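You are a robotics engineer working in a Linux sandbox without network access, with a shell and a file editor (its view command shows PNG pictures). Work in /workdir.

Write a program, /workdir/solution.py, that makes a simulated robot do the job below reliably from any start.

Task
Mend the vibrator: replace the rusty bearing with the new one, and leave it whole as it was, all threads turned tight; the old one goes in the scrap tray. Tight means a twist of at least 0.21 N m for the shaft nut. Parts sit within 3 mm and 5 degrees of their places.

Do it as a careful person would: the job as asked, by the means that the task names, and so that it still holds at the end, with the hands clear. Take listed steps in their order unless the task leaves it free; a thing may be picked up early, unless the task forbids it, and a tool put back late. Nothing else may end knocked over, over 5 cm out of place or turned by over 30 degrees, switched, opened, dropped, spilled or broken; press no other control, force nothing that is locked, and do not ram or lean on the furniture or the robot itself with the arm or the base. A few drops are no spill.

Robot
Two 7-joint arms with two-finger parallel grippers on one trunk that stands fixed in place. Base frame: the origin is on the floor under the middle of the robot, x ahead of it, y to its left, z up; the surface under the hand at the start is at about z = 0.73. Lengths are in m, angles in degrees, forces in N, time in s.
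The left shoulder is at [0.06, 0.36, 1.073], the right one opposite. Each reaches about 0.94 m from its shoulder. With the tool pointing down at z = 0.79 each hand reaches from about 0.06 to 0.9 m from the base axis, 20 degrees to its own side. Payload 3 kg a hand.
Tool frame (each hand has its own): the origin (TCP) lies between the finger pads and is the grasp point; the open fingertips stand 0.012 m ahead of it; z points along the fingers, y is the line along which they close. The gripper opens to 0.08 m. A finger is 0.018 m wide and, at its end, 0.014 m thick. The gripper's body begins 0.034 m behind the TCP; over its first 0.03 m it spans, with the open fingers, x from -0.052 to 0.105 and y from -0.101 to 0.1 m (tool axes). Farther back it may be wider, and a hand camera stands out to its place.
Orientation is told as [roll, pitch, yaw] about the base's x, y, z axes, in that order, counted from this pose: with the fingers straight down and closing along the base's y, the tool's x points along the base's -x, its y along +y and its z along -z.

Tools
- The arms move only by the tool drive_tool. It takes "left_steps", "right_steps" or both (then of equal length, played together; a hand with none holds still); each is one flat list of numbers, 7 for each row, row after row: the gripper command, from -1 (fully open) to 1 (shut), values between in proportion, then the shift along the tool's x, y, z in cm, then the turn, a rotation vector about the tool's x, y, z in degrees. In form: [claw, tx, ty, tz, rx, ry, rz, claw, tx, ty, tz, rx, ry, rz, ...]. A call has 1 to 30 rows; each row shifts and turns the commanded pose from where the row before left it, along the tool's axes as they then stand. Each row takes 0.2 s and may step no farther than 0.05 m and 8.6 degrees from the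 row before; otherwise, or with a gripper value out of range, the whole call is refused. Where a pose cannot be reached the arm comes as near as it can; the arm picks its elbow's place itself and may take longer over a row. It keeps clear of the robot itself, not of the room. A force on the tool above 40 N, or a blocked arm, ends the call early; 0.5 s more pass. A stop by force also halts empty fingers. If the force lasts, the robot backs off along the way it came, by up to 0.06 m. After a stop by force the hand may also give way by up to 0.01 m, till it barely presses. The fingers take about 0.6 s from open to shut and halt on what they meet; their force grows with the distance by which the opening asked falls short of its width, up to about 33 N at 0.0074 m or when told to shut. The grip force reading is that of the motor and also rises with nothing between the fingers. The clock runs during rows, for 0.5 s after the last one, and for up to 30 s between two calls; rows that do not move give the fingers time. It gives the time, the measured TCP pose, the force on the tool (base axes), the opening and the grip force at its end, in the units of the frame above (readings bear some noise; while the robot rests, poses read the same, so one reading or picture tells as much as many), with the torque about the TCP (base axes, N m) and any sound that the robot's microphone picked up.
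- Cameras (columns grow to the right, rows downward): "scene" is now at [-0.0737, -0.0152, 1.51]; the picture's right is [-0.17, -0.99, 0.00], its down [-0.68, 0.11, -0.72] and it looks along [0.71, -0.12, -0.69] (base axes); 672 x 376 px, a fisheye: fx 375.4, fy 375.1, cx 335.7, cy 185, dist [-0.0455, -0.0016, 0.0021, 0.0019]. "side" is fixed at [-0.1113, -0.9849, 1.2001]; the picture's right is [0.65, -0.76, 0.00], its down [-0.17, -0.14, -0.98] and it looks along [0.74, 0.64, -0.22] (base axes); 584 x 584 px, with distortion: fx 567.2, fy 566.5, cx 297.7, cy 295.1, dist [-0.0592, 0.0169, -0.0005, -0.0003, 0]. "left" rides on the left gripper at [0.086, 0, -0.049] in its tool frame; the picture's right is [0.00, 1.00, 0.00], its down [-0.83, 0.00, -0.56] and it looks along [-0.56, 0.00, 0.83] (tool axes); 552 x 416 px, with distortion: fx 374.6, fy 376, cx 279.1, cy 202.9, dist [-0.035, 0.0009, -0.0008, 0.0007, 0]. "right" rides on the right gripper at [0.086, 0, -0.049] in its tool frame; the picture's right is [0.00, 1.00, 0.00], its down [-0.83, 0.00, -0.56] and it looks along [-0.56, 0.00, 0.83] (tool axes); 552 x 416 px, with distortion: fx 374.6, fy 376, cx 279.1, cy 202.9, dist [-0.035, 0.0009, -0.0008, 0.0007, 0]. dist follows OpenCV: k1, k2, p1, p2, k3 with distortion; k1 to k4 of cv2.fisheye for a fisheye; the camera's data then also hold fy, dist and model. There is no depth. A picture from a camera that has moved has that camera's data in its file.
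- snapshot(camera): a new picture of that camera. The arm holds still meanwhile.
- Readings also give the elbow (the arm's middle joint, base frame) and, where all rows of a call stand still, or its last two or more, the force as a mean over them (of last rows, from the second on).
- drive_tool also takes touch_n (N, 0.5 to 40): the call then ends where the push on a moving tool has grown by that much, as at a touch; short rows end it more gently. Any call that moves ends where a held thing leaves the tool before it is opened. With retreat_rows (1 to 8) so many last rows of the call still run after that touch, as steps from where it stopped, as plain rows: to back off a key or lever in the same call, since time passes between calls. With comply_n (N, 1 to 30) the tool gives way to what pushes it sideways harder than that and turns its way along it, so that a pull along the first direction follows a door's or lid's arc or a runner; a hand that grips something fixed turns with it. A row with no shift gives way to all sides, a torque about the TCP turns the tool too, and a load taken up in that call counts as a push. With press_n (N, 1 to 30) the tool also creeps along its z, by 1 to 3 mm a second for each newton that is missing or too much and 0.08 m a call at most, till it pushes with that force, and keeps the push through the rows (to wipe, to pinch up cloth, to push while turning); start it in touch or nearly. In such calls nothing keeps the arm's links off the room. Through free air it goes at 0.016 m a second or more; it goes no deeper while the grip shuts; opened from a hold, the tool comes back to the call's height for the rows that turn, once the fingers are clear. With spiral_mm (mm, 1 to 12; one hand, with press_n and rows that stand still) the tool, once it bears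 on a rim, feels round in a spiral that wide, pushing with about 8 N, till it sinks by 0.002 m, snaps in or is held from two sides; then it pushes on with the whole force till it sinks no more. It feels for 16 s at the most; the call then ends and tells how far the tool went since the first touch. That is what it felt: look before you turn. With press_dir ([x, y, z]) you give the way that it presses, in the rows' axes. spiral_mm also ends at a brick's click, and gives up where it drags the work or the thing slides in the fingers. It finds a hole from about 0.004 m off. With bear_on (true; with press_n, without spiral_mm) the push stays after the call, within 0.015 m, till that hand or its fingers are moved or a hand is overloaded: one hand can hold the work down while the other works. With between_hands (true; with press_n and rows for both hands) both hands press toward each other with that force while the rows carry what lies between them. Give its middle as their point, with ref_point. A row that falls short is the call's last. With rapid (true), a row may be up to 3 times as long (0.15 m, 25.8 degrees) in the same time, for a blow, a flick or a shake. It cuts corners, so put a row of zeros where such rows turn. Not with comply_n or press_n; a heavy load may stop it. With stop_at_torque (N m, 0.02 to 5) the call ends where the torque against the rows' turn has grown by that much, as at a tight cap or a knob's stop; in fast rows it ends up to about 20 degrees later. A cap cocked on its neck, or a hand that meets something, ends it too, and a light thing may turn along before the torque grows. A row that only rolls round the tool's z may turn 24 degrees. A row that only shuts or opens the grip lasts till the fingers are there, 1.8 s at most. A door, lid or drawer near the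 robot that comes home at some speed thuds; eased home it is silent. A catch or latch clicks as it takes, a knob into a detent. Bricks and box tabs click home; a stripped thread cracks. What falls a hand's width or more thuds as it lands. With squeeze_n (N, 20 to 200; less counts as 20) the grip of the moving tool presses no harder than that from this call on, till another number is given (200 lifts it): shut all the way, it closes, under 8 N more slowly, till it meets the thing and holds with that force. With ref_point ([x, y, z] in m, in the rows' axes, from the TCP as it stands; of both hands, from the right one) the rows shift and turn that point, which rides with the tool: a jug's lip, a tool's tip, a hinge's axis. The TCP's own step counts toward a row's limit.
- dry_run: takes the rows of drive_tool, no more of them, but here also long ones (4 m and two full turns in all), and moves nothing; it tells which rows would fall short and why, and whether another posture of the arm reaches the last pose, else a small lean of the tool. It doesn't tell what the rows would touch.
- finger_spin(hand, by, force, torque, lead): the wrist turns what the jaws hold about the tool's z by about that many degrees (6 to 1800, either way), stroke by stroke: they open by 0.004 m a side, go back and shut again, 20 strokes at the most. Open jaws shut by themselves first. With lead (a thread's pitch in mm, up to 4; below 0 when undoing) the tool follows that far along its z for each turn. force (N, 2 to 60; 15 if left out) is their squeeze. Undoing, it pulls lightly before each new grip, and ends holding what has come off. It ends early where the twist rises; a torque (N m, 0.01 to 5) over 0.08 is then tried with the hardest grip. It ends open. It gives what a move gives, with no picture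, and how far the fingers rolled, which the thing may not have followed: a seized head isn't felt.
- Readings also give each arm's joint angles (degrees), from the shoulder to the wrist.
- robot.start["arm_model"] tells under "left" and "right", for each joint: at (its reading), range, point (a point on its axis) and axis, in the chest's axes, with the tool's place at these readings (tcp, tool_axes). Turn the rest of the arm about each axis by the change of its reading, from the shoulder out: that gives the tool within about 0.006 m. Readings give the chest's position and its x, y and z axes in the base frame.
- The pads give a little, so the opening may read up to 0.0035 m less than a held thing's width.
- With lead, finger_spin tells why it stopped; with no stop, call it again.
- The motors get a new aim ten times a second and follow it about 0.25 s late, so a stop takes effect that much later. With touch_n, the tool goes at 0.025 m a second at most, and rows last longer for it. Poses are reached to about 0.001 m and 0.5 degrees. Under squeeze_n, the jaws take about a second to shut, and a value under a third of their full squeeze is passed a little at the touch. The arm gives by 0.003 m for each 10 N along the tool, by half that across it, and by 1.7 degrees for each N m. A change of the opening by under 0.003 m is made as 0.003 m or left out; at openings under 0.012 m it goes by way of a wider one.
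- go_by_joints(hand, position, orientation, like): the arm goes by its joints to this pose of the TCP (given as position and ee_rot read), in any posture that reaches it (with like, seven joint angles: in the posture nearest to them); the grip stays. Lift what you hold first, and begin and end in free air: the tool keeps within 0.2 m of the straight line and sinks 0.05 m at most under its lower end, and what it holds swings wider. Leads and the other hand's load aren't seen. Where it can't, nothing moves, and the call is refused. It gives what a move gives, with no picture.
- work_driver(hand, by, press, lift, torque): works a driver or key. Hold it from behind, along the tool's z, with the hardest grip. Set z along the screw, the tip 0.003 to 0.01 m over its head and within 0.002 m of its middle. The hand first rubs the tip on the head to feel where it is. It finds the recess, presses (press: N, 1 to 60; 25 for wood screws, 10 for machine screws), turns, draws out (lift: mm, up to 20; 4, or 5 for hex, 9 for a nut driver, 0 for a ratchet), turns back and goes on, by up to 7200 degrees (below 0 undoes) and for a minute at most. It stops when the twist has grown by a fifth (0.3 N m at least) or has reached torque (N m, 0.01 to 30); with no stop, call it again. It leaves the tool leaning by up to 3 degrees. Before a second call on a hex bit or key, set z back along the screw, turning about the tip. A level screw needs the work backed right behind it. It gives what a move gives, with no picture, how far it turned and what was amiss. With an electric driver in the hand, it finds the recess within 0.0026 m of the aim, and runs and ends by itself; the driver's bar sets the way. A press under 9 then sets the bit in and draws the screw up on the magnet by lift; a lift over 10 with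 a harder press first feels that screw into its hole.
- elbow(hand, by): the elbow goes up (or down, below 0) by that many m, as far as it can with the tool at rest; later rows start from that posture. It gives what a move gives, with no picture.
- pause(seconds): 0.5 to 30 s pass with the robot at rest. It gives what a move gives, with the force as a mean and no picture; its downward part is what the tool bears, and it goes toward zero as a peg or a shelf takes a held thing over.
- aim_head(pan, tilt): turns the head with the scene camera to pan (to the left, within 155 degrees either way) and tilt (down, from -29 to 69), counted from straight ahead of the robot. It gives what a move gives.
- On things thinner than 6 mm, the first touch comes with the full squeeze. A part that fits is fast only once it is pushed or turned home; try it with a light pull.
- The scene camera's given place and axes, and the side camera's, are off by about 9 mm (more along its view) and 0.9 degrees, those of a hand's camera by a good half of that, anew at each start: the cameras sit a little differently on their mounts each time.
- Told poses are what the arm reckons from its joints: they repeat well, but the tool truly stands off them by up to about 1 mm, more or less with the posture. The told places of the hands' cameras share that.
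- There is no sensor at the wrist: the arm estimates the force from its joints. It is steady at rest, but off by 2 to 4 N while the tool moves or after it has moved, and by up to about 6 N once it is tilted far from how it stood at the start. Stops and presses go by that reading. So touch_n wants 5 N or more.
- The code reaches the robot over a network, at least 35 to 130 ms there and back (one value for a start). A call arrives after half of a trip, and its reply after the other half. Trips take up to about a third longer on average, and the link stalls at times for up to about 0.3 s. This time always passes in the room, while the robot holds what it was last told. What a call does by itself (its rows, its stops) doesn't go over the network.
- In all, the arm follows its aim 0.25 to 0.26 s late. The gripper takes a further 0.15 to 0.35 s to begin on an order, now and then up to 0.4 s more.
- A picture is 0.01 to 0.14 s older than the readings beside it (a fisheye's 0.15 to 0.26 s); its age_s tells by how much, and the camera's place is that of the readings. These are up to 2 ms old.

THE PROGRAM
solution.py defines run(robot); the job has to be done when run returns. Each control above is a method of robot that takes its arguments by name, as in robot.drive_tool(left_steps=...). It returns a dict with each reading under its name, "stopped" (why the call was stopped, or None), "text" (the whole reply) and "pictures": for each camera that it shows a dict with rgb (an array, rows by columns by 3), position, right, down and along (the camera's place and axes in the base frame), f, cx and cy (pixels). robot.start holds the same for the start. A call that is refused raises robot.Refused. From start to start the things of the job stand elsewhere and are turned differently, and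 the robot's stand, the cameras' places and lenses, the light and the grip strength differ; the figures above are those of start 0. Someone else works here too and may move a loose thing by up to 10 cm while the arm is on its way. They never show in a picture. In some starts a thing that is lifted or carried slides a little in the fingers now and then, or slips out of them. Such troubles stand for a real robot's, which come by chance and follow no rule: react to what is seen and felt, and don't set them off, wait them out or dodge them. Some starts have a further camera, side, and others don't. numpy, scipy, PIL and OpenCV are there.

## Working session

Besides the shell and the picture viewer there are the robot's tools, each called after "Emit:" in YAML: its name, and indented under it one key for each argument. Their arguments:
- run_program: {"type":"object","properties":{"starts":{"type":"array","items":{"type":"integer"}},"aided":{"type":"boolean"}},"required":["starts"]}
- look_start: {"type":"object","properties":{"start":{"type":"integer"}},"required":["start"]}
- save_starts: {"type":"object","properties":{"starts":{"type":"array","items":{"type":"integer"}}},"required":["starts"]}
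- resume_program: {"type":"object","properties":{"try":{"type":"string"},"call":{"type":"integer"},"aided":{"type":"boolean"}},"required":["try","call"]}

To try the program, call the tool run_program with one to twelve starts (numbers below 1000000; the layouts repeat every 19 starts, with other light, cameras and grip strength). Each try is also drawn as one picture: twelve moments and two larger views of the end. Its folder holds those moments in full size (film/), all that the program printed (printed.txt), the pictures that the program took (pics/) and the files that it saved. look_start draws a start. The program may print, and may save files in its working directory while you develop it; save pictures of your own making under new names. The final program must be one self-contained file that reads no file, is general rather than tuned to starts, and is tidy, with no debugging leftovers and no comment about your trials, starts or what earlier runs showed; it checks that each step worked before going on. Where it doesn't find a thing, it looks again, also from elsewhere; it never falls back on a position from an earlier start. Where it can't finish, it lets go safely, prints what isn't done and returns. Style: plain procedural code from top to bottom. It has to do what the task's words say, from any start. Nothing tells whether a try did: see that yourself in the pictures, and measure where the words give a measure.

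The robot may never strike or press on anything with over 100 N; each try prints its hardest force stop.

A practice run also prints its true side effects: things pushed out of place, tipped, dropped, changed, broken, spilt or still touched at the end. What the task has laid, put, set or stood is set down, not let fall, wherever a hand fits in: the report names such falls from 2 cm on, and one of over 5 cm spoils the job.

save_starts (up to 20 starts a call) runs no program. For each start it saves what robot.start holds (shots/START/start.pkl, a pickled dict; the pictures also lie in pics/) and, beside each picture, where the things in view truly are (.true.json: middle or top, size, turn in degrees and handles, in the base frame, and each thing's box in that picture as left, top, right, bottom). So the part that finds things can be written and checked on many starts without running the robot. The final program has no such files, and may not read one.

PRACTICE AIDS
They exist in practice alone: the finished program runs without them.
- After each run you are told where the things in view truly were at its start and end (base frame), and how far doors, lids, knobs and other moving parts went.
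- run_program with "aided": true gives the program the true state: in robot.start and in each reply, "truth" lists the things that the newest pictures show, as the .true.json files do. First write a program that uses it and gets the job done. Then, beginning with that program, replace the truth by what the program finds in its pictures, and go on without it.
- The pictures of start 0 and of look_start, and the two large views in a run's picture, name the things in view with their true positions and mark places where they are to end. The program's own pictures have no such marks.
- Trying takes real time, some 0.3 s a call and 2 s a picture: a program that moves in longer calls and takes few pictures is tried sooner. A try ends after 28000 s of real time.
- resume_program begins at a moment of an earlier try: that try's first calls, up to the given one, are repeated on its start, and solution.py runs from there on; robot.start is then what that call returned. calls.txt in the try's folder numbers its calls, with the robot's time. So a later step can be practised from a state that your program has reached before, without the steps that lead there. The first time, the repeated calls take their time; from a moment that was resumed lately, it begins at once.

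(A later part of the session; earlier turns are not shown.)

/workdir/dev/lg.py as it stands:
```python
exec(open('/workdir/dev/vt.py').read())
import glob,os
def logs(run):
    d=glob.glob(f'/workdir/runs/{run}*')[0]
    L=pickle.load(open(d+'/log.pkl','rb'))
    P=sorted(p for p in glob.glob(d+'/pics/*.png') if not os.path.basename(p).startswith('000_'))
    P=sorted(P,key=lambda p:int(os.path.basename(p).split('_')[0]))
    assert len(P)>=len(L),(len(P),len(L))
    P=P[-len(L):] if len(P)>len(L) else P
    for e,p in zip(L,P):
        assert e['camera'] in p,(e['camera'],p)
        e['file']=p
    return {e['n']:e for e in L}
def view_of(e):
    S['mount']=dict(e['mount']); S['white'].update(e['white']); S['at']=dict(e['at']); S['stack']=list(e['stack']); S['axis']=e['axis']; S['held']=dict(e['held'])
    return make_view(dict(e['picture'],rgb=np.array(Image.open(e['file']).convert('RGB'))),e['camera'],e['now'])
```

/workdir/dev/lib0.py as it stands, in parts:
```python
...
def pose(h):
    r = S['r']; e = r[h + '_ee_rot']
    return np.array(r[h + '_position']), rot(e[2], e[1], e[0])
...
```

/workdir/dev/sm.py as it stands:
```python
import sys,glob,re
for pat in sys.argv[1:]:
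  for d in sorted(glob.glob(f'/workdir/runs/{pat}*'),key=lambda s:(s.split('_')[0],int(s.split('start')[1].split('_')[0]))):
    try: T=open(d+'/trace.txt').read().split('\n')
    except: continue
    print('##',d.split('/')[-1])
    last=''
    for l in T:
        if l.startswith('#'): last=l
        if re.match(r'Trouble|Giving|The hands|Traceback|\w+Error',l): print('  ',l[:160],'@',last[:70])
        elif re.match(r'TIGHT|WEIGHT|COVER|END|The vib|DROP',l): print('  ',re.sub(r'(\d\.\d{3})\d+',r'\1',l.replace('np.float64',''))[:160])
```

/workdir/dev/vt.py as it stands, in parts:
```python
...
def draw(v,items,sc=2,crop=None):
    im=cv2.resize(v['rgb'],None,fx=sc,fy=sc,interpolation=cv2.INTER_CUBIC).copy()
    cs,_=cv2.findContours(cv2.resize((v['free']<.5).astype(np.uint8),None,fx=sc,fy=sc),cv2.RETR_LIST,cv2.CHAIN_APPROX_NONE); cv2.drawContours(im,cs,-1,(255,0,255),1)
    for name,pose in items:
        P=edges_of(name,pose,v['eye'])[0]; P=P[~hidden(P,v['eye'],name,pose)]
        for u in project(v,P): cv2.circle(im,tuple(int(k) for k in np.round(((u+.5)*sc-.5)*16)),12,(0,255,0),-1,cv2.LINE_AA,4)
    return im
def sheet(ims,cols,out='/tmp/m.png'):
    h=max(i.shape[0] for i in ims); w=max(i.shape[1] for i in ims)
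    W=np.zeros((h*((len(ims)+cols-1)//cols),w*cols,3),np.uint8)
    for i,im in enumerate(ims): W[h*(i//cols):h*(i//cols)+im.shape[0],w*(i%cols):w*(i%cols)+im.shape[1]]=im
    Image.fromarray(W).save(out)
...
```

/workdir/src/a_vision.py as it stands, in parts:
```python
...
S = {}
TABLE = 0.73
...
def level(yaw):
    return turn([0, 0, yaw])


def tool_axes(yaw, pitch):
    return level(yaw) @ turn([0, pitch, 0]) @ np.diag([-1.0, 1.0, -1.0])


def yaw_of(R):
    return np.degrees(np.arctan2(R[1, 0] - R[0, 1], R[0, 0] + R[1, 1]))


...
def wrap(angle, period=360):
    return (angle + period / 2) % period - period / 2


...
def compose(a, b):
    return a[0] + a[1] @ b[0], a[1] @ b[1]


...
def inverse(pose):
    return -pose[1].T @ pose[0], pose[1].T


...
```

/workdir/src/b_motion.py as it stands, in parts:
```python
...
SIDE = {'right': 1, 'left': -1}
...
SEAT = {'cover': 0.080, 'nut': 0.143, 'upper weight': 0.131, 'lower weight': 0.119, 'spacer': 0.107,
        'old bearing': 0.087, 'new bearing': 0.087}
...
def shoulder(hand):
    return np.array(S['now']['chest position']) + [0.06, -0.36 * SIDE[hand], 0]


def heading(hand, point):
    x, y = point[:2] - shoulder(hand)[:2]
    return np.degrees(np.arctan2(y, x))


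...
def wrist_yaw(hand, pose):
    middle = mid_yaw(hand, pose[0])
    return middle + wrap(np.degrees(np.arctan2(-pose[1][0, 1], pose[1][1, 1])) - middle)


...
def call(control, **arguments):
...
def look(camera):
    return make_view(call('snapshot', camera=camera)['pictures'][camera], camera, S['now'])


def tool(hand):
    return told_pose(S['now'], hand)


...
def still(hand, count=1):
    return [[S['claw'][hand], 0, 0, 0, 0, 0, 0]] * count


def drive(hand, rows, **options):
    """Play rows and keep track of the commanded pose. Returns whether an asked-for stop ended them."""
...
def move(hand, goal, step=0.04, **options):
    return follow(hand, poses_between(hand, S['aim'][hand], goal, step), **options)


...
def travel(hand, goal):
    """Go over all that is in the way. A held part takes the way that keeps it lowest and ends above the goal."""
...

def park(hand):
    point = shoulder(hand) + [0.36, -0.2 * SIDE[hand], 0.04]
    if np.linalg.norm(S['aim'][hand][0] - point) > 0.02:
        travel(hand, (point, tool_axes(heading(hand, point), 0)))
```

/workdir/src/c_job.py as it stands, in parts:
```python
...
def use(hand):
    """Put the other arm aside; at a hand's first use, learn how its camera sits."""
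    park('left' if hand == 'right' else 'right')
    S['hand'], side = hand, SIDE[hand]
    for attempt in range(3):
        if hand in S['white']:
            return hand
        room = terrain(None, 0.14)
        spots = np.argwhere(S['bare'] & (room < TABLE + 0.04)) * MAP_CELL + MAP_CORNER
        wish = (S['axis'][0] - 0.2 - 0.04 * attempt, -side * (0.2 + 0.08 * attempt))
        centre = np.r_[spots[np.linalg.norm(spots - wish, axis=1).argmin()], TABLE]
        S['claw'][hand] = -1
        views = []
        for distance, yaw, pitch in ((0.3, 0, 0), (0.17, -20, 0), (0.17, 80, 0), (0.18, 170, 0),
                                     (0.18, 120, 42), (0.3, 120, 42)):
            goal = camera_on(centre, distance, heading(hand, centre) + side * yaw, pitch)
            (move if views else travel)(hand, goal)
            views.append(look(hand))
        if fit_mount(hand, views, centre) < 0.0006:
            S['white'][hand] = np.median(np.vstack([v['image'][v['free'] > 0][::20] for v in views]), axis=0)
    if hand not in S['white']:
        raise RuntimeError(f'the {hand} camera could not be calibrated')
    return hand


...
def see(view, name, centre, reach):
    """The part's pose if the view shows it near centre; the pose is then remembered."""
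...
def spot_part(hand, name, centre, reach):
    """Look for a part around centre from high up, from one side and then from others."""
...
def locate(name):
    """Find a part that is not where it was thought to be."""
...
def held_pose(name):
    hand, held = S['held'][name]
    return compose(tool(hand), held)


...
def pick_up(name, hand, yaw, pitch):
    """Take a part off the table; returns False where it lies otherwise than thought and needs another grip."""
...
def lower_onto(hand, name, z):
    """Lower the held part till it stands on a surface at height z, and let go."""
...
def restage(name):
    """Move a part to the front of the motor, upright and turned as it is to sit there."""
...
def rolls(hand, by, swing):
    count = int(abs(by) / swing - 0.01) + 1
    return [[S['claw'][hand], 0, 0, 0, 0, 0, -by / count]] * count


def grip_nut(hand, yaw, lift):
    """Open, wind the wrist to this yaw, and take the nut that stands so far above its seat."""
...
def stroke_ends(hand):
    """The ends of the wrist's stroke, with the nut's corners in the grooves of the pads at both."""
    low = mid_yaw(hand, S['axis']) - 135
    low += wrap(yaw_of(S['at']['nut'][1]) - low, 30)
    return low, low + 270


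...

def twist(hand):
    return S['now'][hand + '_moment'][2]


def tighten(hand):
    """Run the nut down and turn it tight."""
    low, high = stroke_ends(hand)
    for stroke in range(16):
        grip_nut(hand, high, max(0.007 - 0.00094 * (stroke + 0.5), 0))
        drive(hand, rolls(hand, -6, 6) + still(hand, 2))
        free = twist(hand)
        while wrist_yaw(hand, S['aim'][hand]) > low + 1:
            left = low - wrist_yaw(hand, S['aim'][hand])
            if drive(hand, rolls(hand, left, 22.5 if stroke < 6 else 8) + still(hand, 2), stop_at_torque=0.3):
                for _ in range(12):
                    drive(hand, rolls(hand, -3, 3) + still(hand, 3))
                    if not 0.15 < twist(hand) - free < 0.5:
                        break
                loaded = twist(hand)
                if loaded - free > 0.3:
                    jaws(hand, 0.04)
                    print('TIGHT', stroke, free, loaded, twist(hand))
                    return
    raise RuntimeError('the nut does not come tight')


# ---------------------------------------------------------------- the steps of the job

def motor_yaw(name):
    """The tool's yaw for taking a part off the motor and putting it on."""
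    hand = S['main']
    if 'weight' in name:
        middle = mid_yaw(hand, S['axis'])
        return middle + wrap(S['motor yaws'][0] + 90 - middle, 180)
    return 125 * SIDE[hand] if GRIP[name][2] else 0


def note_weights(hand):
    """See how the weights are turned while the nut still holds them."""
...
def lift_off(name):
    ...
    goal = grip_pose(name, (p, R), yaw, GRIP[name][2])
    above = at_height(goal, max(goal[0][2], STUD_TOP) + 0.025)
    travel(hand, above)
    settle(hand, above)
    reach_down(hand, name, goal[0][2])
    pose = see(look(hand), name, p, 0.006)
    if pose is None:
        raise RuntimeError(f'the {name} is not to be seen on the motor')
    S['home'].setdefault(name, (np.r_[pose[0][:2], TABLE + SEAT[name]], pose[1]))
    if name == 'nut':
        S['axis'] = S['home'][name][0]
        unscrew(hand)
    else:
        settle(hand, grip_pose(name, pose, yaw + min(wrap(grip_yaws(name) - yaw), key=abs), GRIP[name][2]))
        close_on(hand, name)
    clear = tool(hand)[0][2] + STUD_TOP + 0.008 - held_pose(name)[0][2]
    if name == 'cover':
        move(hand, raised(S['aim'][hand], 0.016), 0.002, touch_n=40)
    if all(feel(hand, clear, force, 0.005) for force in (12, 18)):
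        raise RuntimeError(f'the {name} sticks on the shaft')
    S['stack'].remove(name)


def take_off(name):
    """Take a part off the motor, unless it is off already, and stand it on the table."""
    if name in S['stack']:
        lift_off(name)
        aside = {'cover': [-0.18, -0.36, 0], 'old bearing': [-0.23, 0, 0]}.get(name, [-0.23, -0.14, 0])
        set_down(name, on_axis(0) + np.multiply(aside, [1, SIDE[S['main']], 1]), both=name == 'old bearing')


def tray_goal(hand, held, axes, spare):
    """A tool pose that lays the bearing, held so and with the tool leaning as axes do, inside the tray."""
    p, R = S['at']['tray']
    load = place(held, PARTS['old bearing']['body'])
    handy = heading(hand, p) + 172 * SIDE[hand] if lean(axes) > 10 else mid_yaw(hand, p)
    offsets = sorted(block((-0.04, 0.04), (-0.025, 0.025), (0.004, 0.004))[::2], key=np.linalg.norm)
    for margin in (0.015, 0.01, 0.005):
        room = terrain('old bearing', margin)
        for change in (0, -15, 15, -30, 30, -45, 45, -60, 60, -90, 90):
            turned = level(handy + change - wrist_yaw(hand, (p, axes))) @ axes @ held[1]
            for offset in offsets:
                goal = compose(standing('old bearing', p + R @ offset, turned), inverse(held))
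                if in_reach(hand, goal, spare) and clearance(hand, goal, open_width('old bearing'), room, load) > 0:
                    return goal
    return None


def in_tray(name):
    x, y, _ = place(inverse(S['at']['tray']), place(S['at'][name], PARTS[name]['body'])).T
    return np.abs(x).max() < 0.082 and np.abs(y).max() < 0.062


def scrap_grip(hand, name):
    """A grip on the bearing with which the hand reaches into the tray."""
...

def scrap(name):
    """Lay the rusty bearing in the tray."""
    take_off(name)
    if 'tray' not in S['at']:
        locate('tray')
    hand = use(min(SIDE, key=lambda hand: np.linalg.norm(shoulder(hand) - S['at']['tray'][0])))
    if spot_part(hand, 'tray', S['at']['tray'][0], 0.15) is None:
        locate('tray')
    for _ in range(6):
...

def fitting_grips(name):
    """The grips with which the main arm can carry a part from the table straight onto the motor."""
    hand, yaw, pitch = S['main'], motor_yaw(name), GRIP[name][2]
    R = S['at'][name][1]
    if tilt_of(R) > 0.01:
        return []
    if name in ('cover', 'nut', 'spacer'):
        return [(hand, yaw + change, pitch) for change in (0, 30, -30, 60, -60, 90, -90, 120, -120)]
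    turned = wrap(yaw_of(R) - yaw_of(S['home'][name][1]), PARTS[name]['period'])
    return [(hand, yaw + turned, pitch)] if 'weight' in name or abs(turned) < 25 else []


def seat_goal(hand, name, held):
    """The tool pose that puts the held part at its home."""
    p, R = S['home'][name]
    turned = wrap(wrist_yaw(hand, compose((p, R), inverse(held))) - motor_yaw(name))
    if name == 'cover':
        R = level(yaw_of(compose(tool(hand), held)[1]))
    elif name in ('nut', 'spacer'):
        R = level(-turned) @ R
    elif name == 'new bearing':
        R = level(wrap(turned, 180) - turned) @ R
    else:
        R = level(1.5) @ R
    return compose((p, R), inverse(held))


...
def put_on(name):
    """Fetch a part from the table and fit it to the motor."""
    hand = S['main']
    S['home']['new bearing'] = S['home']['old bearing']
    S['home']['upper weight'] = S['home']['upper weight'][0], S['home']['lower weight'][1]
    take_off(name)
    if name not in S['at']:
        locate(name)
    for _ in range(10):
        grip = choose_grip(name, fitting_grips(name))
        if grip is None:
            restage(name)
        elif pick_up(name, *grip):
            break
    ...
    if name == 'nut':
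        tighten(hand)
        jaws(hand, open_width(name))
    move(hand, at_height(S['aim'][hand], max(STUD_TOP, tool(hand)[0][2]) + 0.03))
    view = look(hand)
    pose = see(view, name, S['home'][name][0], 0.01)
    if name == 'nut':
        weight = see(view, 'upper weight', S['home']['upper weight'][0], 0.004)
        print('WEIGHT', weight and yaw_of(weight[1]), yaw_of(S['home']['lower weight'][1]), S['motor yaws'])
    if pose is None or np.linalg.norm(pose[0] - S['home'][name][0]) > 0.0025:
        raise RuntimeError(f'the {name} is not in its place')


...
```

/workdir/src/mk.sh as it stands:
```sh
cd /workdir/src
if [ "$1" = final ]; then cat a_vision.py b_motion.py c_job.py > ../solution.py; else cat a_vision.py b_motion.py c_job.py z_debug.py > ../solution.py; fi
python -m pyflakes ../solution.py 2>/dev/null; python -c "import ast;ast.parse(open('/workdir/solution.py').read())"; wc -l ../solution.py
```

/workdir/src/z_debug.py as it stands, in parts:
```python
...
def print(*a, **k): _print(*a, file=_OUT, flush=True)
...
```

Emit:
resume_program:
  try: "019_start3"
  call: 360
  aided: true

```text
start 3: the program ran to its end; ended at 839 s after 91 calls; force stops 0; side effects: vb nut is still touched; picture: runs/020_start3/film.png
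truly, at the start (base frame, m): new bearing middle [0.567, 0.204, 0.74], turned -171.0 degrees; weight cover middle [0.68, -0.05, 0.867], turned -90.0 degrees; scrap tray top [0.725, 0.236, 0.734], turned -51.0 degrees
truly, at the end (base frame, m): new bearing middle [0.681, -0.05, 0.827], turned -90.0 degrees; half-moon weight middle [0.669, -0.05, 0.855], turned -88.0 degrees; half-moon weight middle [0.668, -0.05, 0.867], turned -88.0 degrees; shaft nut middle [0.68, -0.05, 0.881], turned -75.0 degrees; weight cover middle [0.501, -0.4, 0.786], turned -90.0 degrees; rusty bearing middle [0.718, 0.239, 0.744], turned -96.0 degrees; scrap tray top [0.725, 0.236, 0.734], turned -51.0 degrees; scrap tray middle [0.725, 0.236, 0.745], turned -51.0 degrees; leaflet middle [0.884, -0.447, 0.863], turned -100.0 degrees
```

```bash
cd /workdir; grep "^X\|Trace\|Error" runs/020*/trace.txt
```

```text
X start -35.3001745330138 -0.04 (2.7, 0.7, [-88.0, -88.0, -59.0, -90.0])
X -4 -0.03 0.0289 [0.8, 2.1, -0.8] (18.0, 0.63, [-88.0, -88.0, -63.0, -90.0])
X -8 -0.06 0.0289 [-0.6, 0.7, 1.3] (14.3, 0.64, [-88.0, -88.0, -66.0, -90.0])
X -12 -0.08 0.0289 [0.0, 2.1, 1.8] (1.9, 0.69, [-88.0, -88.0, -70.0, -90.0])
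X -16 -0.04 0.0289 [1.5, 1.6, 0.4] (12.1, 0.67, [-88.0, -88.0, -74.0, -90.0])
X -20 0.01 0.0289 [1.2, -0.1, 0.5] (-4.9, 0.73, [-89.0, -89.0, -78.0, -90.0])
X -24 0.09 0.0289 [1.0, 2.4, 0.4] (-2.3, 0.72, [-89.0, -89.0, -82.0, -90.0])
X -28 0.09 0.0289 [1.1, 1.6, 0.2] (-11.1, 0.69, [-89.0, -89.0, -86.0, -90.0])
X -32 0.11 0.0289 [1.0, 1.0, -1.5] (-7.3, 0.74, [-89.0, -89.0, -89.0, -90.0])
X -36 0.02 0.0285 [0.8, 1.3, -0.7] (-17.6, 0.7, [-89.0, -89.0, -89.0, -90.0])
X -40 -0.02 0.0281 [1.5, 0.9, 0.4] (-24.2, 0.67, [-89.0, -89.0, -89.0, -90.0])
X -44 -0.08 0.0273 [-0.8, 1.9, 0.5] (-30.1, 0.64, [-89.0, -89.0, -89.0, -90.0])
X -48 0.08 0.0273 [2.0, -0.2, 0.4] (1.2, 0.75, [-90.0, -89.0, -91.0, -90.0])
X -52 -0.03 0.0273 [-0.8, 0.9, 0.2] (0.9, 0.72, [-90.0, -90.0, -95.0, -90.0])
X -56 0.07 0.0273 [1.3, -0.4, 1.6] (0.8, 0.71, [-90.0, -90.0, -99.0, -90.0])
X -60 0.02 0.0273 [0.8, 1.1, 0.2] (0.4, 0.71, [-90.0, -90.0, -103.0, -90.0])
X -64 -0.03 0.0273 [-1.9, 0.2, 0.8] (-0.1, 0.72, [-91.0, -91.0, -106.0, -90.0])
X -68 -0.08 0.0273 [-0.7, -0.6, 1.1] (-1.5, 0.3, [-91.0, -91.0, -110.0, -90.0])
X -72 0.16 0.0273 [-0.7, 2.2, 2.7] (-0.9, 0.69, [-92.0, -92.0, -114.0, -90.0])
X -76 0.21 0.0273 [1.1, 1.0, 1.1] (-1.3, 0.68, [-92.0, -92.0, -117.0, -90.0])
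X -80 0.36 0.0273 [0.5, 0.5, 3.0] (-1.6, 0.67, [-93.0, -92.0, -121.0, -90.0])
X -84 0.27 0.0273 [2.3, 0.6, 0.6] (-2.0, 0.68, [-93.0, -93.0, -124.0, -90.0])
X -88 0.28 0.0273 [4.0, 2.0, -0.6] (-2.6, 0.68, [-93.0, -93.0, -128.0, -90.0])
X -92 0.53 0.0277 [-1.3, 0.1, 1.6] (-3.1, 0.67, [-94.0, -94.0, -130.0, -90.0])
X -96 0.32 0.0281 [-0.9, 4.3, -0.5] (-3.4, 0.7, [-94.0, -94.0, -130.0, -90.0])
X -100 0.37 0.0285 [0.6, 2.6, 1.4] (-3.7, 0.68, [-94.0, -94.0, -131.0, -90.0])
X open -0.17 (-3.9, 0.69, [-94.0, -94.0, -131.0, -90.0])
X 4 0.19 0.0273 [1.3, -0.6, 0.7] (-4.4, 0.7, [-94.0, -94.0, -131.0, -90.0])
X 8 -0.34 0.0273 [2.3, -2.6, 0.0] (-4.1, 0.75, [-94.0, -94.0, -130.0, -90.0])
X 12 -0.43 0.0273 [0.0, -3.7, -0.7] (-3.4, 0.71, [-93.0, -93.0, -128.0, -90.0])
X 16 -0.37 0.0273 [0.0, -2.4, 1.8] (-2.6, 0.72, [-92.0, -92.0, -124.0, -90.0])
X 20 -0.48 0.0273 [0.7, -2.4, 0.5] (-2.1, 0.7, [-92.0, -92.0, -120.0, -90.0])
X 24 -0.3 0.0273 [1.6, -2.3, 0.2] (-1.5, 0.69, [-91.0, -91.0, -116.0, -90.0])
X 28 -0.37 0.0273 [0.4, -1.8, -0.4] (-1.3, 0.72, [-91.0, -91.0, -112.0, -90.0])
X 32 -0.46 0.0273 [6.8, -2.6, -0.5] (0.0, 0.37, [-90.0, -90.0, -108.0, -90.0])
X 36 -0.21 0.0273 [3.3, -3.1, 3.0] (-0.5, 0.39, [-90.0, -90.0, -104.0, -90.0])
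X 40 -0.09 0.0273 [1.9, -3.2, 1.6] (0.3, 0.74, [-89.0, -89.0, -100.0, -90.0])
X 44 -0.36 0.0273 [2.8, -2.1, -0.6] (1.3, 0.76, [-89.0, -89.0, -95.0, -90.0])
X 48 -0.25 0.0273 [2.0, -1.0, -1.4] (1.5, 0.76, [-89.0, -89.0, -91.0, -90.0])
X 52 -0.25 0.0273 [3.4, -2.2, -2.3] (1.8, 0.77, [-88.0, -88.0, -87.0, -90.0])
X 56 -0.23 0.0273 [1.1, -0.9, -0.4] (1.6, 0.75, [-88.0, -88.0, -83.0, -90.0])
X 60 -0.32 0.0273 [3.3, 0.5, 0.9] (2.6, 0.75, [-88.0, -88.0, -79.0, -90.0])
X 64 -0.26 0.0273 [2.3, -2.8, 1.4] (3.9, 0.75, [-88.0, -88.0, -75.0, -90.0])
```

```bash
cd /workdir/src; python - <<'EOF'
s=open('b_motion.py').read()
old=s[s.index('def park(hand):'):]
new='''def park(hand):
    """Take a hand out of the way, and bring its elbow back up where it has wandered sideways."""
    point = shoulder(hand) + [0.36, -0.2 * SIDE[hand], 0.04]
    yaw = float(heading(hand, point))
    if np.linalg.norm(S['aim'][hand][0] - point) > 0.02:
        travel(hand, (point, tool_axes(yaw, 0)))
    if abs(S['now'][hand + '_joint angles'][2]) > 25:
        call('go_by_joints', hand=hand, position=point.tolist(), orientation=[0, 0, yaw],
             like=[yaw * SIDE[hand], -25, 0, 138, 0, 67, 0])
        S['aim'][hand] = tool(hand)
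'''
s=s.replace(old,new)
open('b_motion.py','w').write(s)
s=open('c_job.py').read()
s=s.replace("""    park('left' if hand == 'right' else 'right')
""","""    for arm in SIDE:
        if arm != hand or abs(S['now'][arm + '_joint angles'][2]) > 55:
            park(arm)
""")
old=s[s.index('def twist(hand):'):s.index('# ---------------------------------------------------------------- the steps of the job')]
new='''def tighten(hand):
    """Run the nut down, and in small steps turn it on till it bears well over the twist that is asked."""
    low, high = stroke_ends(hand)
    idle = []
    for stroke in range(14):
        grip_nut(hand, high, max(0.007 - 0.00094 * (stroke + 0.5), 0))
        twists, widths = [], []
        while wrist_yaw(hand, S['aim'][hand]) > low + 1:
            drive(hand, rolls(hand, -3, 3) + still(hand, 3))
            twists.append(S['now'][hand + '_moment'][2])
            widths.append(S['now'][hand + '_opening'])
            idle += twists[:len(idle) == stroke]
            borne = np.mean(twists[-3:]) - np.median(idle)
            print('TW', stroke, round(wrist_yaw(hand, S['aim'][hand]) - high), twists[-1], round(borne, 2), widths[-1])
            if len(twists) > 2 and borne > (0.28 if widths[-1] > min(widths) + 0.0006 else 0.38):
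                print('TIGHT', stroke, np.median(idle), borne, twists[-3:])
                return
            if borne < 0.12:
                left = low - wrist_yaw(hand, S['aim'][hand])
                drive(hand, rolls(hand, left, 22.5 if stroke < 6 else 8) + still(hand, 2), stop_at_torque=0.25)
                twists = []
    raise RuntimeError('the nut does not come tight')


'''
s=s.replace(old,new)
old=s[s.index("    take_off(name)\n    if 'tray' not in S['at']:"):s.index("def fitting_grips")]
new='''    take_off(name)
    hand = watch_tray()
    for _ in range(6):
        grip = scrap_grip(hand, name)
        if grip is None and in_tray(name):
            return
        if grip is None:
            restage(name)
        elif pick_up(name, *grip):
            break
    else:
        raise LookupError('the tray is out of reach')
    held, axes = S['held'][name][1], S['aim'][hand][1]
    goal = tray_goal(hand, held, axes, 0.015) or tray_goal(hand, held, axes, 0.004)
    if goal is None:
        raise RuntimeError('the tray is out of reach')
    travel(hand, goal)
    lower_onto(hand, name, TABLE + 0.004)
    seen = see(look(hand), name, np.r_[S['at'][name][0][:2], TABLE + 0.004], 0.03)
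    watch_tray()
    if seen is None or not in_tray(name):
        raise RuntimeError('the old bearing is not to be seen in the tray')


'''
s=s.replace(old,new)
s=s.replace('''def scrap(name):''','''def watch_tray():
    """Look where the tray stands now; returns the hand that is nearer to it."""
    def nearer():
        return min(SIDE, key=lambda hand: np.linalg.norm(shoulder(hand) - S['at']['tray'][0]))

    if 'tray' not in S['at'] or spot_part(use(nearer()), 'tray', S['at']['tray'][0], 0.15) is None:
        locate('tray')
    return nearer()


def scrap(name):''')
s=s.replace("""        R = level(wrap(turned, 180) - turned) @ R
    else:
        R = level(1.5) @ R
""","""        R = level(wrap(turned, 180) - turned) @ R
""")
s=s.replace("""    S['home']['upper weight'] = S['home']['upper weight'][0], S['home']['lower weight'][1]
""","")
s=s.replace("""    S['home'].setdefault(name, (np.r_[pose[0][:2], TABLE + SEAT[name]], pose[1]))
""","""    print('HOME', name, wrap(yaw_of(pose[1]), 180), pose[0][:2] * 1000)
    home = level(S['motor yaws'][0]) if 'weight' in name else pose[1]
    S['home'].setdefault(name, (np.r_[pose[0][:2], TABLE + SEAT[name]], home))
""")
s=s.replace("""    if name == 'cover':
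        S['heard'] = []
""","""    if 'weight' in name:
        p, R = S['home'][name]
        lead = compose((held_pose(name)[0], level(WEIGHT_LEAD) @ R), inverse(S['held'][name][1]))
        move(hand, lead)
    if name == 'cover':
        S['heard'] = []
""")
s=s.replace("""def motor_yaw(name):""","""WEIGHT_LEAD = 4


def motor_yaw(name):""")
s=s.replace("""print('WEIGHT', weight and yaw_of(weight[1]), yaw_of(S['home']['lower weight'][1]), S['motor yaws'])""","""print('WEIGHT', weight and wrap(yaw_of(weight[1]), 180), wrap(S['motor yaws'][0], 180), [t['yaw'] for t in S['now'].get('truth') or [] if 'moon' in t['name']])""")
open('c_job.py','w').write(s)
EOF
sh mk.sh
```

```text
1437 ../solution.py
```

Emit:
run_program:
  starts: [0,1,2,4,5,6,7,8,9,10,11,17]
  aided: true

```text
start 0: the program ran to its end; ended at 825 s after 423 calls; force stops 0; side effects: none; picture: runs/021_start0/film.png
truly, at the start (base frame, m): new bearing middle [0.436, -0.072, 0.74], turned -19.0 degrees; weight cover middle [0.73, -0.15, 0.867], turned -90.0 degrees; scrap tray top [0.778, 0.143, 0.734], turned -102.0 degrees
truly, at the end (base frame, m): new bearing middle [0.731, -0.15, 0.827], turned -90.0 degrees; spacer collar middle [0.73, -0.15, 0.843], turned -89.0 degrees; half-moon weight middle [0.719, -0.15, 0.867], turned -89.0 degrees; shaft nut middle [0.73, -0.15, 0.881], turned -106.0 degrees; weight cover middle [0.73, -0.15, 0.867], turned -90.0 degrees; rusty bearing middle [0.775, 0.149, 0.744], turned -66.0 degrees; scrap tray top [0.778, 0.143, 0.734], turned -102.0 degrees

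start 1: the program ran to its end; ended at 1585 s after 816 calls; force stops 0; side effects: none; picture: runs/021_start1/film.png
truly, at the start (base frame, m): new bearing middle [0.78, 0.12, 0.74], turned 162.0 degrees; weight cover middle [0.73, 0.0, 0.867], turned -90.0 degrees; scrap tray top [0.753, 0.285, 0.734], turned -86.0 degrees
truly, at the end (base frame, m): new bearing middle [0.73, 0.001, 0.827], turned 90.0 degrees; half-moon weight middle [0.719, 0.001, 0.855], turned -96.0 degrees; half-moon weight middle [0.719, 0.001, 0.867], turned -95.0 degrees; shaft nut middle [0.73, 0.0, 0.881], turned -124.0 degrees; weight cover middle [0.541, -0.358, 0.786], turned -90.0 degrees; rusty bearing middle [0.749, 0.28, 0.744], turned -41.0 degrees; scrap tray top [0.753, 0.285, 0.734], turned -86.0 degrees

start 2: the program ran to its end; ended at 720 s after 372 calls; force stops 0; side effects: none; picture: runs/021_start2/film.png
truly, at the start (base frame, m): new bearing middle [0.627, 0.072, 0.74], turned 32.0 degrees; weight cover middle [0.78, -0.1, 0.867], turned -90.0 degrees; scrap tray top [0.827, 0.173, 0.734], turned -60.0 degrees
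truly, at the end (base frame, m): new bearing middle [0.781, -0.099, 0.827], turned 90.0 degrees; weight cover middle [0.78, -0.1, 0.867], turned -89.0 degrees; rusty bearing middle [0.823, 0.189, 0.744], turned -34.0 degrees; scrap tray top [0.827, 0.173, 0.734], turned -60.0 degrees

start 4: the program ran to its end; ended at 728 s after 360 calls; force stops 0; side effects: none; picture: runs/021_start4/film.png
truly, at the start (base frame, m): new bearing middle [0.586, 0.316, 0.74], turned 173.0 degrees; weight cover middle [0.68, 0.0, 0.867], turned -90.0 degrees; scrap tray top [0.922, 0.176, 0.734], turned -68.0 degrees
truly, at the end (base frame, m): new bearing middle [0.68, 0.0, 0.827], turned 90.0 degrees; spacer collar middle [0.68, 0.0, 0.843], turned -89.0 degrees; half-moon weight middle [0.669, 0.0, 0.855], turned -90.0 degrees; half-moon weight middle [0.669, 0.0, 0.867], turned -90.0 degrees; shaft nut middle [0.68, 0.0, 0.881], turned -121.0 degrees; weight cover middle [0.68, 0.0, 0.867], turned -82.0 degrees; rusty bearing middle [0.906, 0.176, 0.744], turned -89.0 degrees; scrap tray top [0.922, 0.176, 0.734], turned -68.0 degrees

start 5: the program ran to its end; ended at 516 s after 263 calls; force stops 1, the hardest at 40 N; side effects: none; picture: runs/021_start5/film.png
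truly, at the start (base frame, m): new bearing middle [0.58, -0.027, 0.74], turned 153.0 degrees; weight cover middle [0.68, -0.2, 0.867], turned -90.0 degrees; scrap tray top [0.765, 0.1, 0.734], turned -102.0 degrees; scrap tray middle [0.765, 0.1, 0.745], turned -102.0 degrees
truly, at the end (base frame, m): new bearing middle [0.68, -0.2, 0.827], turned 90.0 degrees; half-moon weight middle [0.37, -0.12, 0.736], turned -90.0 degrees; half-moon weight middle [0.428, -0.221, 0.736], turned -88.0 degrees; shaft nut middle [0.441, -0.34, 0.738], turned -179.0 degrees; weight cover middle [0.501, -0.56, 0.786], turned -90.0 degrees; rusty bearing middle [0.761, 0.108, 0.744], turned 35.0 degrees; scrap tray top [0.765, 0.1, 0.734], turned -102.0 degrees

start 6: the program ran to its end; ended at 516 s after 231 calls; force stops 0; side effects: none; picture: runs/021_start6/film.png
truly, at the start (base frame, m): new bearing middle [0.553, 0.088, 0.74], turned -109.0 degrees; weight cover middle [0.68, -0.1, 0.867], turned -90.0 degrees; scrap tray top [0.917, 0.103, 0.734], turned -51.0 degrees
truly, at the end (base frame, m): new bearing middle [0.68, -0.099, 0.827], turned -90.0 degrees; spacer collar middle [0.476, -0.064, 0.742], turned -67.0 degrees; half-moon weight middle [0.449, -0.1, 0.736], turned -90.0 degrees; half-moon weight middle [0.529, -0.26, 0.736], turned -90.0 degrees; shaft nut middle [0.421, -0.22, 0.738], turned -82.0 degrees; weight cover middle [0.499, -0.46, 0.786], turned -90.0 degrees; rusty bearing middle [0.903, 0.127, 0.744], turned -63.0 degrees; scrap tray top [0.917, 0.103, 0.734], turned -51.0 degrees

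start 7: the program ran to its end; ended at 766 s after 382 calls; force stops 0; side effects: none; picture: runs/021_start7/film.png
truly, at the start (base frame, m): new bearing middle [0.594, -0.046, 0.74], turned 163.0 degrees; weight cover middle [0.78, -0.1, 0.867], turned -90.0 degrees; scrap tray top [0.726, 0.136, 0.734], turned -43.0 degrees
truly, at the end (base frame, m): new bearing middle [0.78, -0.099, 0.827], turned 90.0 degrees; half-moon weight middle [0.769, -0.099, 0.855], turned -91.0 degrees; weight cover middle [0.78, -0.1, 0.867], turned -87.0 degrees; rusty bearing middle [0.728, 0.127, 0.744], turned -94.0 degrees; scrap tray top [0.726, 0.136, 0.734], turned -43.0 degrees

start 8: the program ran to its end; ended at 967 s after 499 calls; force stops 0; side effects: none; picture: runs/021_start8/film.png
truly, at the start (base frame, m): new bearing middle [0.528, 0.04, 0.74], turned 17.0 degrees; weight cover middle [0.68, -0.1, 0.867], turned -90.0 degrees; scrap tray top [0.842, 0.034, 0.734], turned -70.0 degrees
truly, at the end (base frame, m): new bearing middle [0.68, -0.1, 0.827], turned 90.0 degrees; half-moon weight middle [0.669, -0.099, 0.855], turned -91.0 degrees; half-moon weight middle [0.669, -0.1, 0.867], turned -93.0 degrees; shaft nut middle [0.68, -0.1, 0.881], turned -44.0 degrees; weight cover middle [0.5, -0.46, 0.786], turned -90.0 degrees; rusty bearing middle [0.834, 0.038, 0.744], turned -94.0 degrees; scrap tray top [0.842, 0.034, 0.734], turned -70.0 degrees

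start 9: the program ran to its end; ended at 775 s after 378 calls; force stops 0; side effects: none; picture: runs/021_start9/film.png
truly, at the start (base frame, m): new bearing middle [0.472, 0.048, 0.74], turned 107.0 degrees; weight cover middle [0.68, -0.05, 0.867], turned -90.0 degrees; scrap tray top [0.75, 0.217, 0.734], turned -65.0 degrees; scrap tray middle [0.75, 0.217, 0.745], turned -65.0 degrees
truly, at the end (base frame, m): new bearing middle [0.68, -0.049, 0.827], turned 90.0 degrees; half-moon weight middle [0.668, -0.05, 0.867], turned -90.0 degrees; weight cover middle [0.68, -0.05, 0.867], turned -90.0 degrees; rusty bearing middle [0.758, 0.213, 0.744], turned 63.0 degrees; scrap tray top [0.75, 0.217, 0.734], turned -65.0 degrees

start 10: the program ran to its end; ended at 421 s after 210 calls; force stops 0; side effects: none; picture: runs/021_start10/film.png
truly, at the start (base frame, m): new bearing middle [0.689, 0.102, 0.74], turned 103.0 degrees; weight cover middle [0.68, -0.05, 0.867], turned -90.0 degrees; scrap tray top [0.835, 0.18, 0.734], turned -73.0 degrees
truly, at the end (base frame, m): new bearing middle [0.689, 0.102, 0.74], turned 103.0 degrees; spacer collar middle [0.441, 0.021, 0.736], turned -89.0 degrees; half-moon weight middle [0.609, -0.26, 0.736], turned -90.0 degrees; half-moon weight middle [0.37, -0.079, 0.736], turned -90.0 degrees; shaft nut middle [0.443, -0.179, 0.738], turned -174.0 degrees; weight cover middle [0.5, -0.42, 0.786], turned -90.0 degrees; rusty bearing middle [0.832, 0.173, 0.744], turned -60.0 degrees; scrap tray top [0.835, 0.18, 0.734], turned -73.0 degrees

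start 11: the program ran to its end; ended at 459 s after 226 calls; force stops 0; side effects: none; picture: runs/021_start11/film.png
truly, at the start (base frame, m): new bearing middle [0.611, 0.043, 0.74], turned 107.0 degrees; weight cover middle [0.68, -0.15, 0.867], turned -90.0 degrees; scrap tray top [0.822, 0.12, 0.734], turned -110.0 degrees
truly, at the end (base frame, m): new bearing middle [0.681, -0.15, 0.827], turned 90.0 degrees; half-moon weight middle [0.578, -0.049, 0.736], turned -106.0 degrees; half-moon weight middle [0.43, -0.46, 0.736], turned -90.0 degrees; shaft nut middle [0.44, -0.22, 0.738], turned -83.0 degrees; weight cover middle [0.613, -0.357, 0.786], turned -90.0 degrees; rusty bearing middle [0.814, 0.116, 0.744], turned -70.0 degrees; scrap tray top [0.822, 0.12, 0.734], turned -110.0 degrees

start 17: the program ran to its end; ended at 90 s after 52 calls; force stops 0; side effects: vb cover is still touched; picture: runs/021_start17/film.png
truly, at the start (base frame, m): new bearing middle [0.549, 0.228, 0.74], turned 84.0 degrees; weight cover middle [0.68, 0.1, 0.867], turned -90.0 degrees; scrap tray top [0.94, 0.226, 0.734], turned -87.0 degrees; leaflet middle [0.879, -0.207, 0.863], turned -74.0 degrees
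truly, at the end (base frame, m): new bearing middle [0.549, 0.228, 0.74], turned 84.0 degrees; weight cover middle [0.427, 0.059, 0.787], turned -83.0 degrees; scrap tray top [0.94, 0.226, 0.734], turned -87.0 degrees
```

```bash
cd /workdir; python dev/sm.py 021
```

```text
## 021_start0
   Trouble with the nut: stopped in row 18 (right hand): the held thing left the tool. @ #79 [159] follow<travel<set_down<take_off r n=18  p [0.4805, -0.199, 0
   Trouble with the lower weight: stopped in row 5 (right hand): the held thing left the tool. @ #260 [510] follow<travel<thread_on<put_on r n=23  p [0.4579, -0.2173, 
   TIGHT 8 0.04 0.383 [0.41, 0.45, 0.41]
   WEIGHT 0.420 0.156 [-89.0, -89.0]
   COVER ['snap'] -0.000
   The vibrator is mended.
   END 824.5 calls 423 pics 77 cpu 25
## 021_start1
   Trouble with the upper weight: the upper weight is not to be seen on the motor. @ #119 [221] look<lift_off<take_off<persist PIC right
   Trouble with the upper weight: the upper weight is not in its place. @ #316 [588] look<put_on<persist<run PIC right
   Trouble with the upper weight: the upper weight is not to be seen on the motor. @ #324 [604] look<lift_off<take_off<put_on PIC right
   Trouble with the upper weight: the upper weight is not to be seen on the motor. @ #333 [620] look<lift_off<take_off<put_on PIC right
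   Trouble with the upper weight: the upper weight is not to be seen on the motor. @ #339 [634] look<lift_off<take_off<put_on PIC right
   TIGHT 8 0.03 0.4 [0.36, 0.46, 0.47]
   WEIGHT None 2.665 [-91.0, -91.0]
   Trouble with the nut: the nut is not in its place. @ #453 [857] look<put_on<persist<run PIC right
   Trouble with the nut: the nut is not to be seen on the motor. @ #462 [873] look<lift_off<take_off<put_on PIC right
   Trouble with the nut: the nut is not to be seen on the motor. @ #470 [885] look<lift_off<take_off<put_on PIC right
   Trouble with the nut: the nut is not to be seen on the motor. @ #479 [897] look<lift_off<take_off<put_on PIC right
   Trouble with the nut: the nut is not to be seen on the motor. @ #487 [909] look<lift_off<take_off<put_on PIC right
   TIGHT 8 0.07 0.416 [0.53, 0.36, 0.57]
   WEIGHT None 2.665 [-95.0, -95.0]
   Trouble with the nut: the nut is not in its place. @ #623 [1191] look<put_on<persist<run PIC right
   Trouble with the nut: the nut is not to be seen on the motor. @ #629 [1205] look<lift_off<take_off<put_on PIC right
   TIGHT 8 0.07 0.433 [0.47, 0.5, 0.54]
   WEIGHT None 2.665 [-96.0, -95.0]
   Trouble with the nut: the nut is not in its place. @ #814 [1576] look<put_on<persist<run PIC right
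   Giving up: the nut gives too much trouble. Not done: put on the nut, put on the cover @ #814 [1576] look<put_on<persist<run PIC right
   END 1585.2 calls 816 pics 101 cpu 32
## 021_start2
   TIGHT 8 0.01 0.426 [0.44, 0.34, 0.53]
   WEIGHT -1.658 0.370 [-92.0, -92.0]
   COVER ['snap'] -4.461e-05
   The vibrator is mended.
   END 719.8 calls 372 pics 51 cpu 12
## 021_start4
   Trouble with the old bearing: the fingers missed the old bearing. @ #159 [314] jaws<close_on<pick_up<scrap l n=2  p [0.4409, 0.102, 0.7531
   TIGHT 8 -0.13 0.383 [0.12, 0.19, 0.45]
   WEIGHT -0.000 0.037 [-90.0, -90.0]
   COVER ['snap'] -0.000
   The vibrator is mended.
   END 727.8 calls 360 pics 54 cpu 17
## 021_start5
   Trouble with the lower weight: stopped in row 1 (right hand): the force on the tool passed its limit at 40 N (the readings are from after the stop). @ #248 [483] jaws<close_on<pick_up<put_on r n=2  p [0.3685, -0.1206, 0.7
   Giving up: no hand can get at the lower weight. Not done: put on the lower weight, put on the upper weight, put on the nut, put on the cover @ #262 [510] look<spot_part<locate<persist PIC right
   END 516.4 calls 263 pics 57 cpu 19
## 021_start6
   Trouble with the new bearing: stopped in row 16 (right hand): the held thing left the tool. @ #187 [384] follow<travel<thread_on<put_on r n=20  p [0.6062, -0.0984, 
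   Trouble with the spacer: stopped in row 12 (right hand): the held thing left the tool. @ #213 [438] follow<travel<thread_on<put_on r n=24  p [0.4872, -0.0619, 
   Trouble with the spacer: the spacer is no longer where it was. @ #226 [487] look<pick_up<restage<put_on PIC left
   Giving up: no hand can get at the spacer. Not done: put on the spacer, put on the lower weight, put on the upper weight, put on the nut, put on the cover @ #230 [504] look<spot_part<locate<persist PIC right
   END 516.4 calls 231 pics 46 cpu 44
## 021_start7
   TIGHT 8 0.08 0.443 [0.44, 0.52, 0.61]
   WEIGHT None 0.011 [-91.0, -91.0]
   COVER ['snap'] -0.000
   The vibrator is mended.
   END 766.3 calls 382 pics 80 cpu 22
## 021_start8
   Trouble with the nut: the nut does not come off. @ #139 [273] follow<move<feel<unscrew r n=6 {'touch_n': 7} p [0.6781, -0
   TIGHT 8 -0.08 0.47 [0.4, 0.39, 0.38]
   WEIGHT None -3.532 [-91.0, -93.0]
   Trouble with the nut: the nut is not in its place. @ #450 [875] look<put_on<persist<run PIC right
   Trouble with the nut: the nut is not to be seen on the motor. @ #459 [892] look<lift_off<take_off<put_on PIC right
   Trouble with the nut: the nut is not to be seen on the motor. @ #465 [903] look<lift_off<take_off<put_on PIC right
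   Trouble with the nut: the nut is not to be seen on the motor. @ #471 [914] look<lift_off<take_off<put_on PIC right
   Trouble with the nut: the nut is not to be seen on the motor. @ #477 [924] look<lift_off<take_off<put_on PIC right
   Trouble with the nut: the nut is not to be seen on the motor. @ #485 [937] look<lift_off<take_off<put_on PIC right
   Trouble with the nut: the nut is not to be seen on the motor. @ #491 [948] look<lift_off<take_off<put_on PIC right
   Trouble with the nut: the nut is not to be seen on the motor. @ #497 [958] look<lift_off<take_off<put_on PIC right
   Giving up: the nut gives too much trouble. Not done: put on the nut, put on the cover @ #497 [958] look<lift_off<take_off<put_on PIC right
   END 966.8 calls 499 pics 65 cpu 18
## 021_start9
   Trouble with the old bearing: the fingers missed the old bearing. @ #173 [344] jaws<close_on<pick_up<scrap l n=2  p [0.3389, 0.039, 0.7506
   Trouble with the new bearing: stopped in row 6 (right hand): the held thing left the tool. @ #229 [466] follow<travel<thread_on<put_on r n=15  p [0.5471, 0.0262, 0
   TIGHT 8 0.02 0.383 [0.44, 0.32, 0.45]
   WEIGHT -0.040 -0.079 [-90.0, -90.0]
   COVER ['snap'] 0.000
   The vibrator is mended.
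   END 774.9 calls 378 pics 66 cpu 22
## 021_start10
   Trouble with the old bearing: the old bearing is not to be seen in the tray. @ #190 [372] look<spot_part<watch_tray<scrap PIC left
   Giving up: no hand can get at the old bearing. Not done: scrap the old bearing, put on the new bearing, put on the spacer, put on the lower weight, put on the u @ #209 [416] look<spot_part<watch_tray<scrap PIC left
   END 421.0 calls 210 pics 40 cpu 15
## 021_start11
   Trouble with the cover: stopped in row 16 (right hand): the held thing left the tool. @ #26 [50] follow<travel<set_down<take_off r n=23  p [0.5801, -0.3997, 0
   Trouble with the lower weight: stopped in row 10 (right hand): the held thing left the tool. @ #102 [207] follow<travel<set_down<take_off r n=21  p [0.5618, -0.0473,
   Giving up: no hand can get at the lower weight. Not done: put on the lower weight, put on the upper weight, put on the nut, put on the cover @ #224 [449] look<put_on<persist<run PIC right
   END 458.7 calls 226 pics 51 cpu 16
## 021_start17
   Trouble with the cover: something lies under the cover. @ #28 [54] follow<move<feel<lower_onto l n=10 {'touch_n': 11} p [0.5011,
   Trouble with the cover: something lies under the cover. @ #31 [62] follow<move<feel<lower_onto l n=10 {'touch_n': 11} p [0.4185,
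   Trouble with the cover: something lies under the cover. @ #34 [66] follow<move<feel<lower_onto l n=10 {'touch_n': 11} p [0.4195,
   Trouble with the cover: something lies under the cover. @ #37 [70] follow<move<feel<lower_onto l n=10 {'touch_n': 11} p [0.4204,
   Trouble with the cover: something lies under the cover. @ #40 [74] follow<move<feel<lower_onto l n=10 {'touch_n': 11} p [0.42, 0
   Trouble with the cover: something lies under the cover. @ #43 [78] follow<move<feel<lower_onto l n=10 {'touch_n': 11} p [0.4195,
   Trouble with the cover: something lies under the cover. @ #46 [82] follow<move<feel<lower_onto l n=10 {'touch_n': 11} p [0.4203,
   Trouble with the cover: something lies under the cover. @ #49 [86] follow<move<feel<lower_onto l n=10 {'touch_n': 11} p [0.4196,
   Giving up: the cover gives too much trouble. Not done: take off the cover, take off the nut, take off the upper weight, take off the lower weight, take off the  @ #49 [86] follow<move<feel<lower_onto l n=10 {'touch_n': 11} p [0.4196,
   The hands could not be taken clear: something lies under the cover. @ #52 [90] follow<move<feel<lower_onto l n=10 {'touch_n': 11} p [0.4193,
   END 89.8 calls 52 pics 9 cpu 4
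```

```bash
cd /workdir; cat > /tmp/t2.py <<'EOF'
exec(open('/workdir/dev/lg.py').read())
ims=[]
for run,ns in (('021_start1',(119,316,453,462)),('021_start8',(450,459)),('021_start10',None),('021_start7',None)):
    L=logs(run)
    if ns is None: ns=[n for n,e in L.items() if any(f[0] in('old bearing','upper weight') and (not f[3] or f[3][0][1]<.45) for f in e['finds'])][:1]
    for n in ns:
        e=L[n]; v=view_of(e); print(run,n,[(f[0],[round(q,2) for _,q in f[3]],(f[3][0][0][0]*1000).round(1) if f[3] else None) for f in e['finds']], e['white'])
        ims.append(draw(v,[(f[0],f[3][0][0]) for f in e['finds'] if f[3]],1))
sheet(ims,3)
EOF
python /tmp/t2.py
```

```text
Traceback (most recent call last):
  File "/tmp/t2.py", line 7, in <module>
    e=L[n]; v=view_of(e); print(run,n,[(f[0],[round(q,2) for _,q in f[3]],(f[3][0][0][0]*1000).round(1) if f[3] else None) for f in e['finds']], e['white'])
      ~^^^
KeyError: 119
```

View /tmp/m.png

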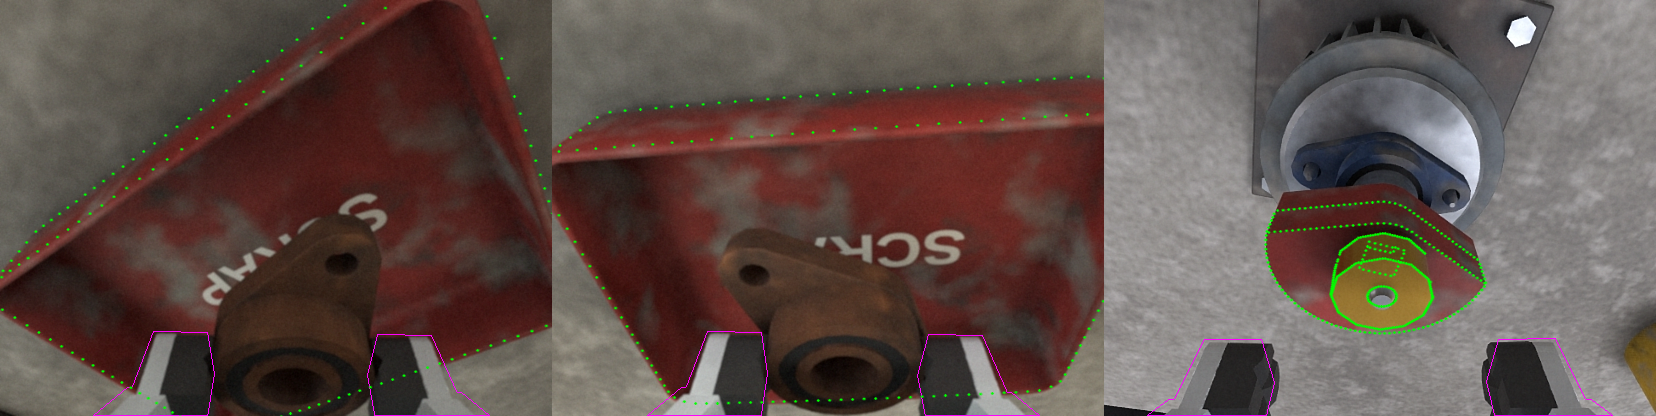

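```bash
cd /workdir; sed -i "s#d=glob.glob(f'/workdir/runs/{run}\*')\[0\]#d=f'/workdir/runs/{run}'#" dev/lg.py; python /tmp/t2.py | cut -c1-260
```

```text
021_start1 119 [('upper weight', [0.44], array([731.1,  -2. , 861. ]))] {'scene': array([120.9268, 118.814 , 114.1484], dtype=float32), 'right': array([134., 129., 123.], dtype=float32)}
021_start1 316 [('upper weight', [0.42, 0.15, 0.14], array([730.9,  -2. , 861. ]))] {'scene': array([120.9268, 118.814 , 114.1484], dtype=float32), 'right': array([134., 129., 123.], dtype=float32), 'left': array([148., 146., 140.], dtype=float32)}
021_start1 453 [('nut', [0.44, 0.43, 0.21, 0.14], array([731.5,   0.2, 873. ])), ('upper weight', [0.3], array([730.8,   1.4, 861. ]))] {'scene': array([120.9268, 118.814 , 114.1484], dtype=float32), 'right': array([134., 129., 123.], dtype=float32), 'left': a
021_start1 462 [('nut', [0.34, 0.27, 0.26, 0.16], array([725.4,  -0.2, 875. ]))] {'scene': array([120.9268, 118.814 , 114.1484], dtype=float32), 'right': array([134., 129., 123.], dtype=float32), 'left': array([148., 146., 140.], dtype=float32)}
021_start8 450 [('nut', [0.71, 0.7, 0.68, 0.22], array([681.5, -98.6, 873. ])), ('upper weight', [0.32], array([685.2, -99.4, 861. ]))] {'scene': array([123.0649, 113.7842, 104.5312], dtype=float32), 'right': array([151., 145., 137.], dtype=float32), 'left': a
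021_start8 459 [('nut', [0.41, 0.38, 0.36, 0.2], array([675.8, -98.6, 875. ]))] {'scene': array([123.0649, 113.7842, 104.5312], dtype=float32), 'right': array([151., 145., 137.], dtype=float32), 'left': array([157., 152., 143.], dtype=float32)}
021_start10 194 [('old bearing', [], None)] {'scene': array([115.4312, 111.0942, 104.0825], dtype=float32), 'right': array([144., 144., 138.], dtype=float32), 'left': array([155., 154., 146.], dtype=float32)}
021_start7 365 [('nut', [0.65, 0.64, 0.64, 0.18], array([780.4, -99.5, 873. ])), ('upper weight', [0.45], array([780.2, -99.5, 861. ]))] {'scene': array([ 99.2529, 100.1592, 100.8633], dtype=float32), 'right': array([132., 132., 128.], dtype=float32), 'left': 
```

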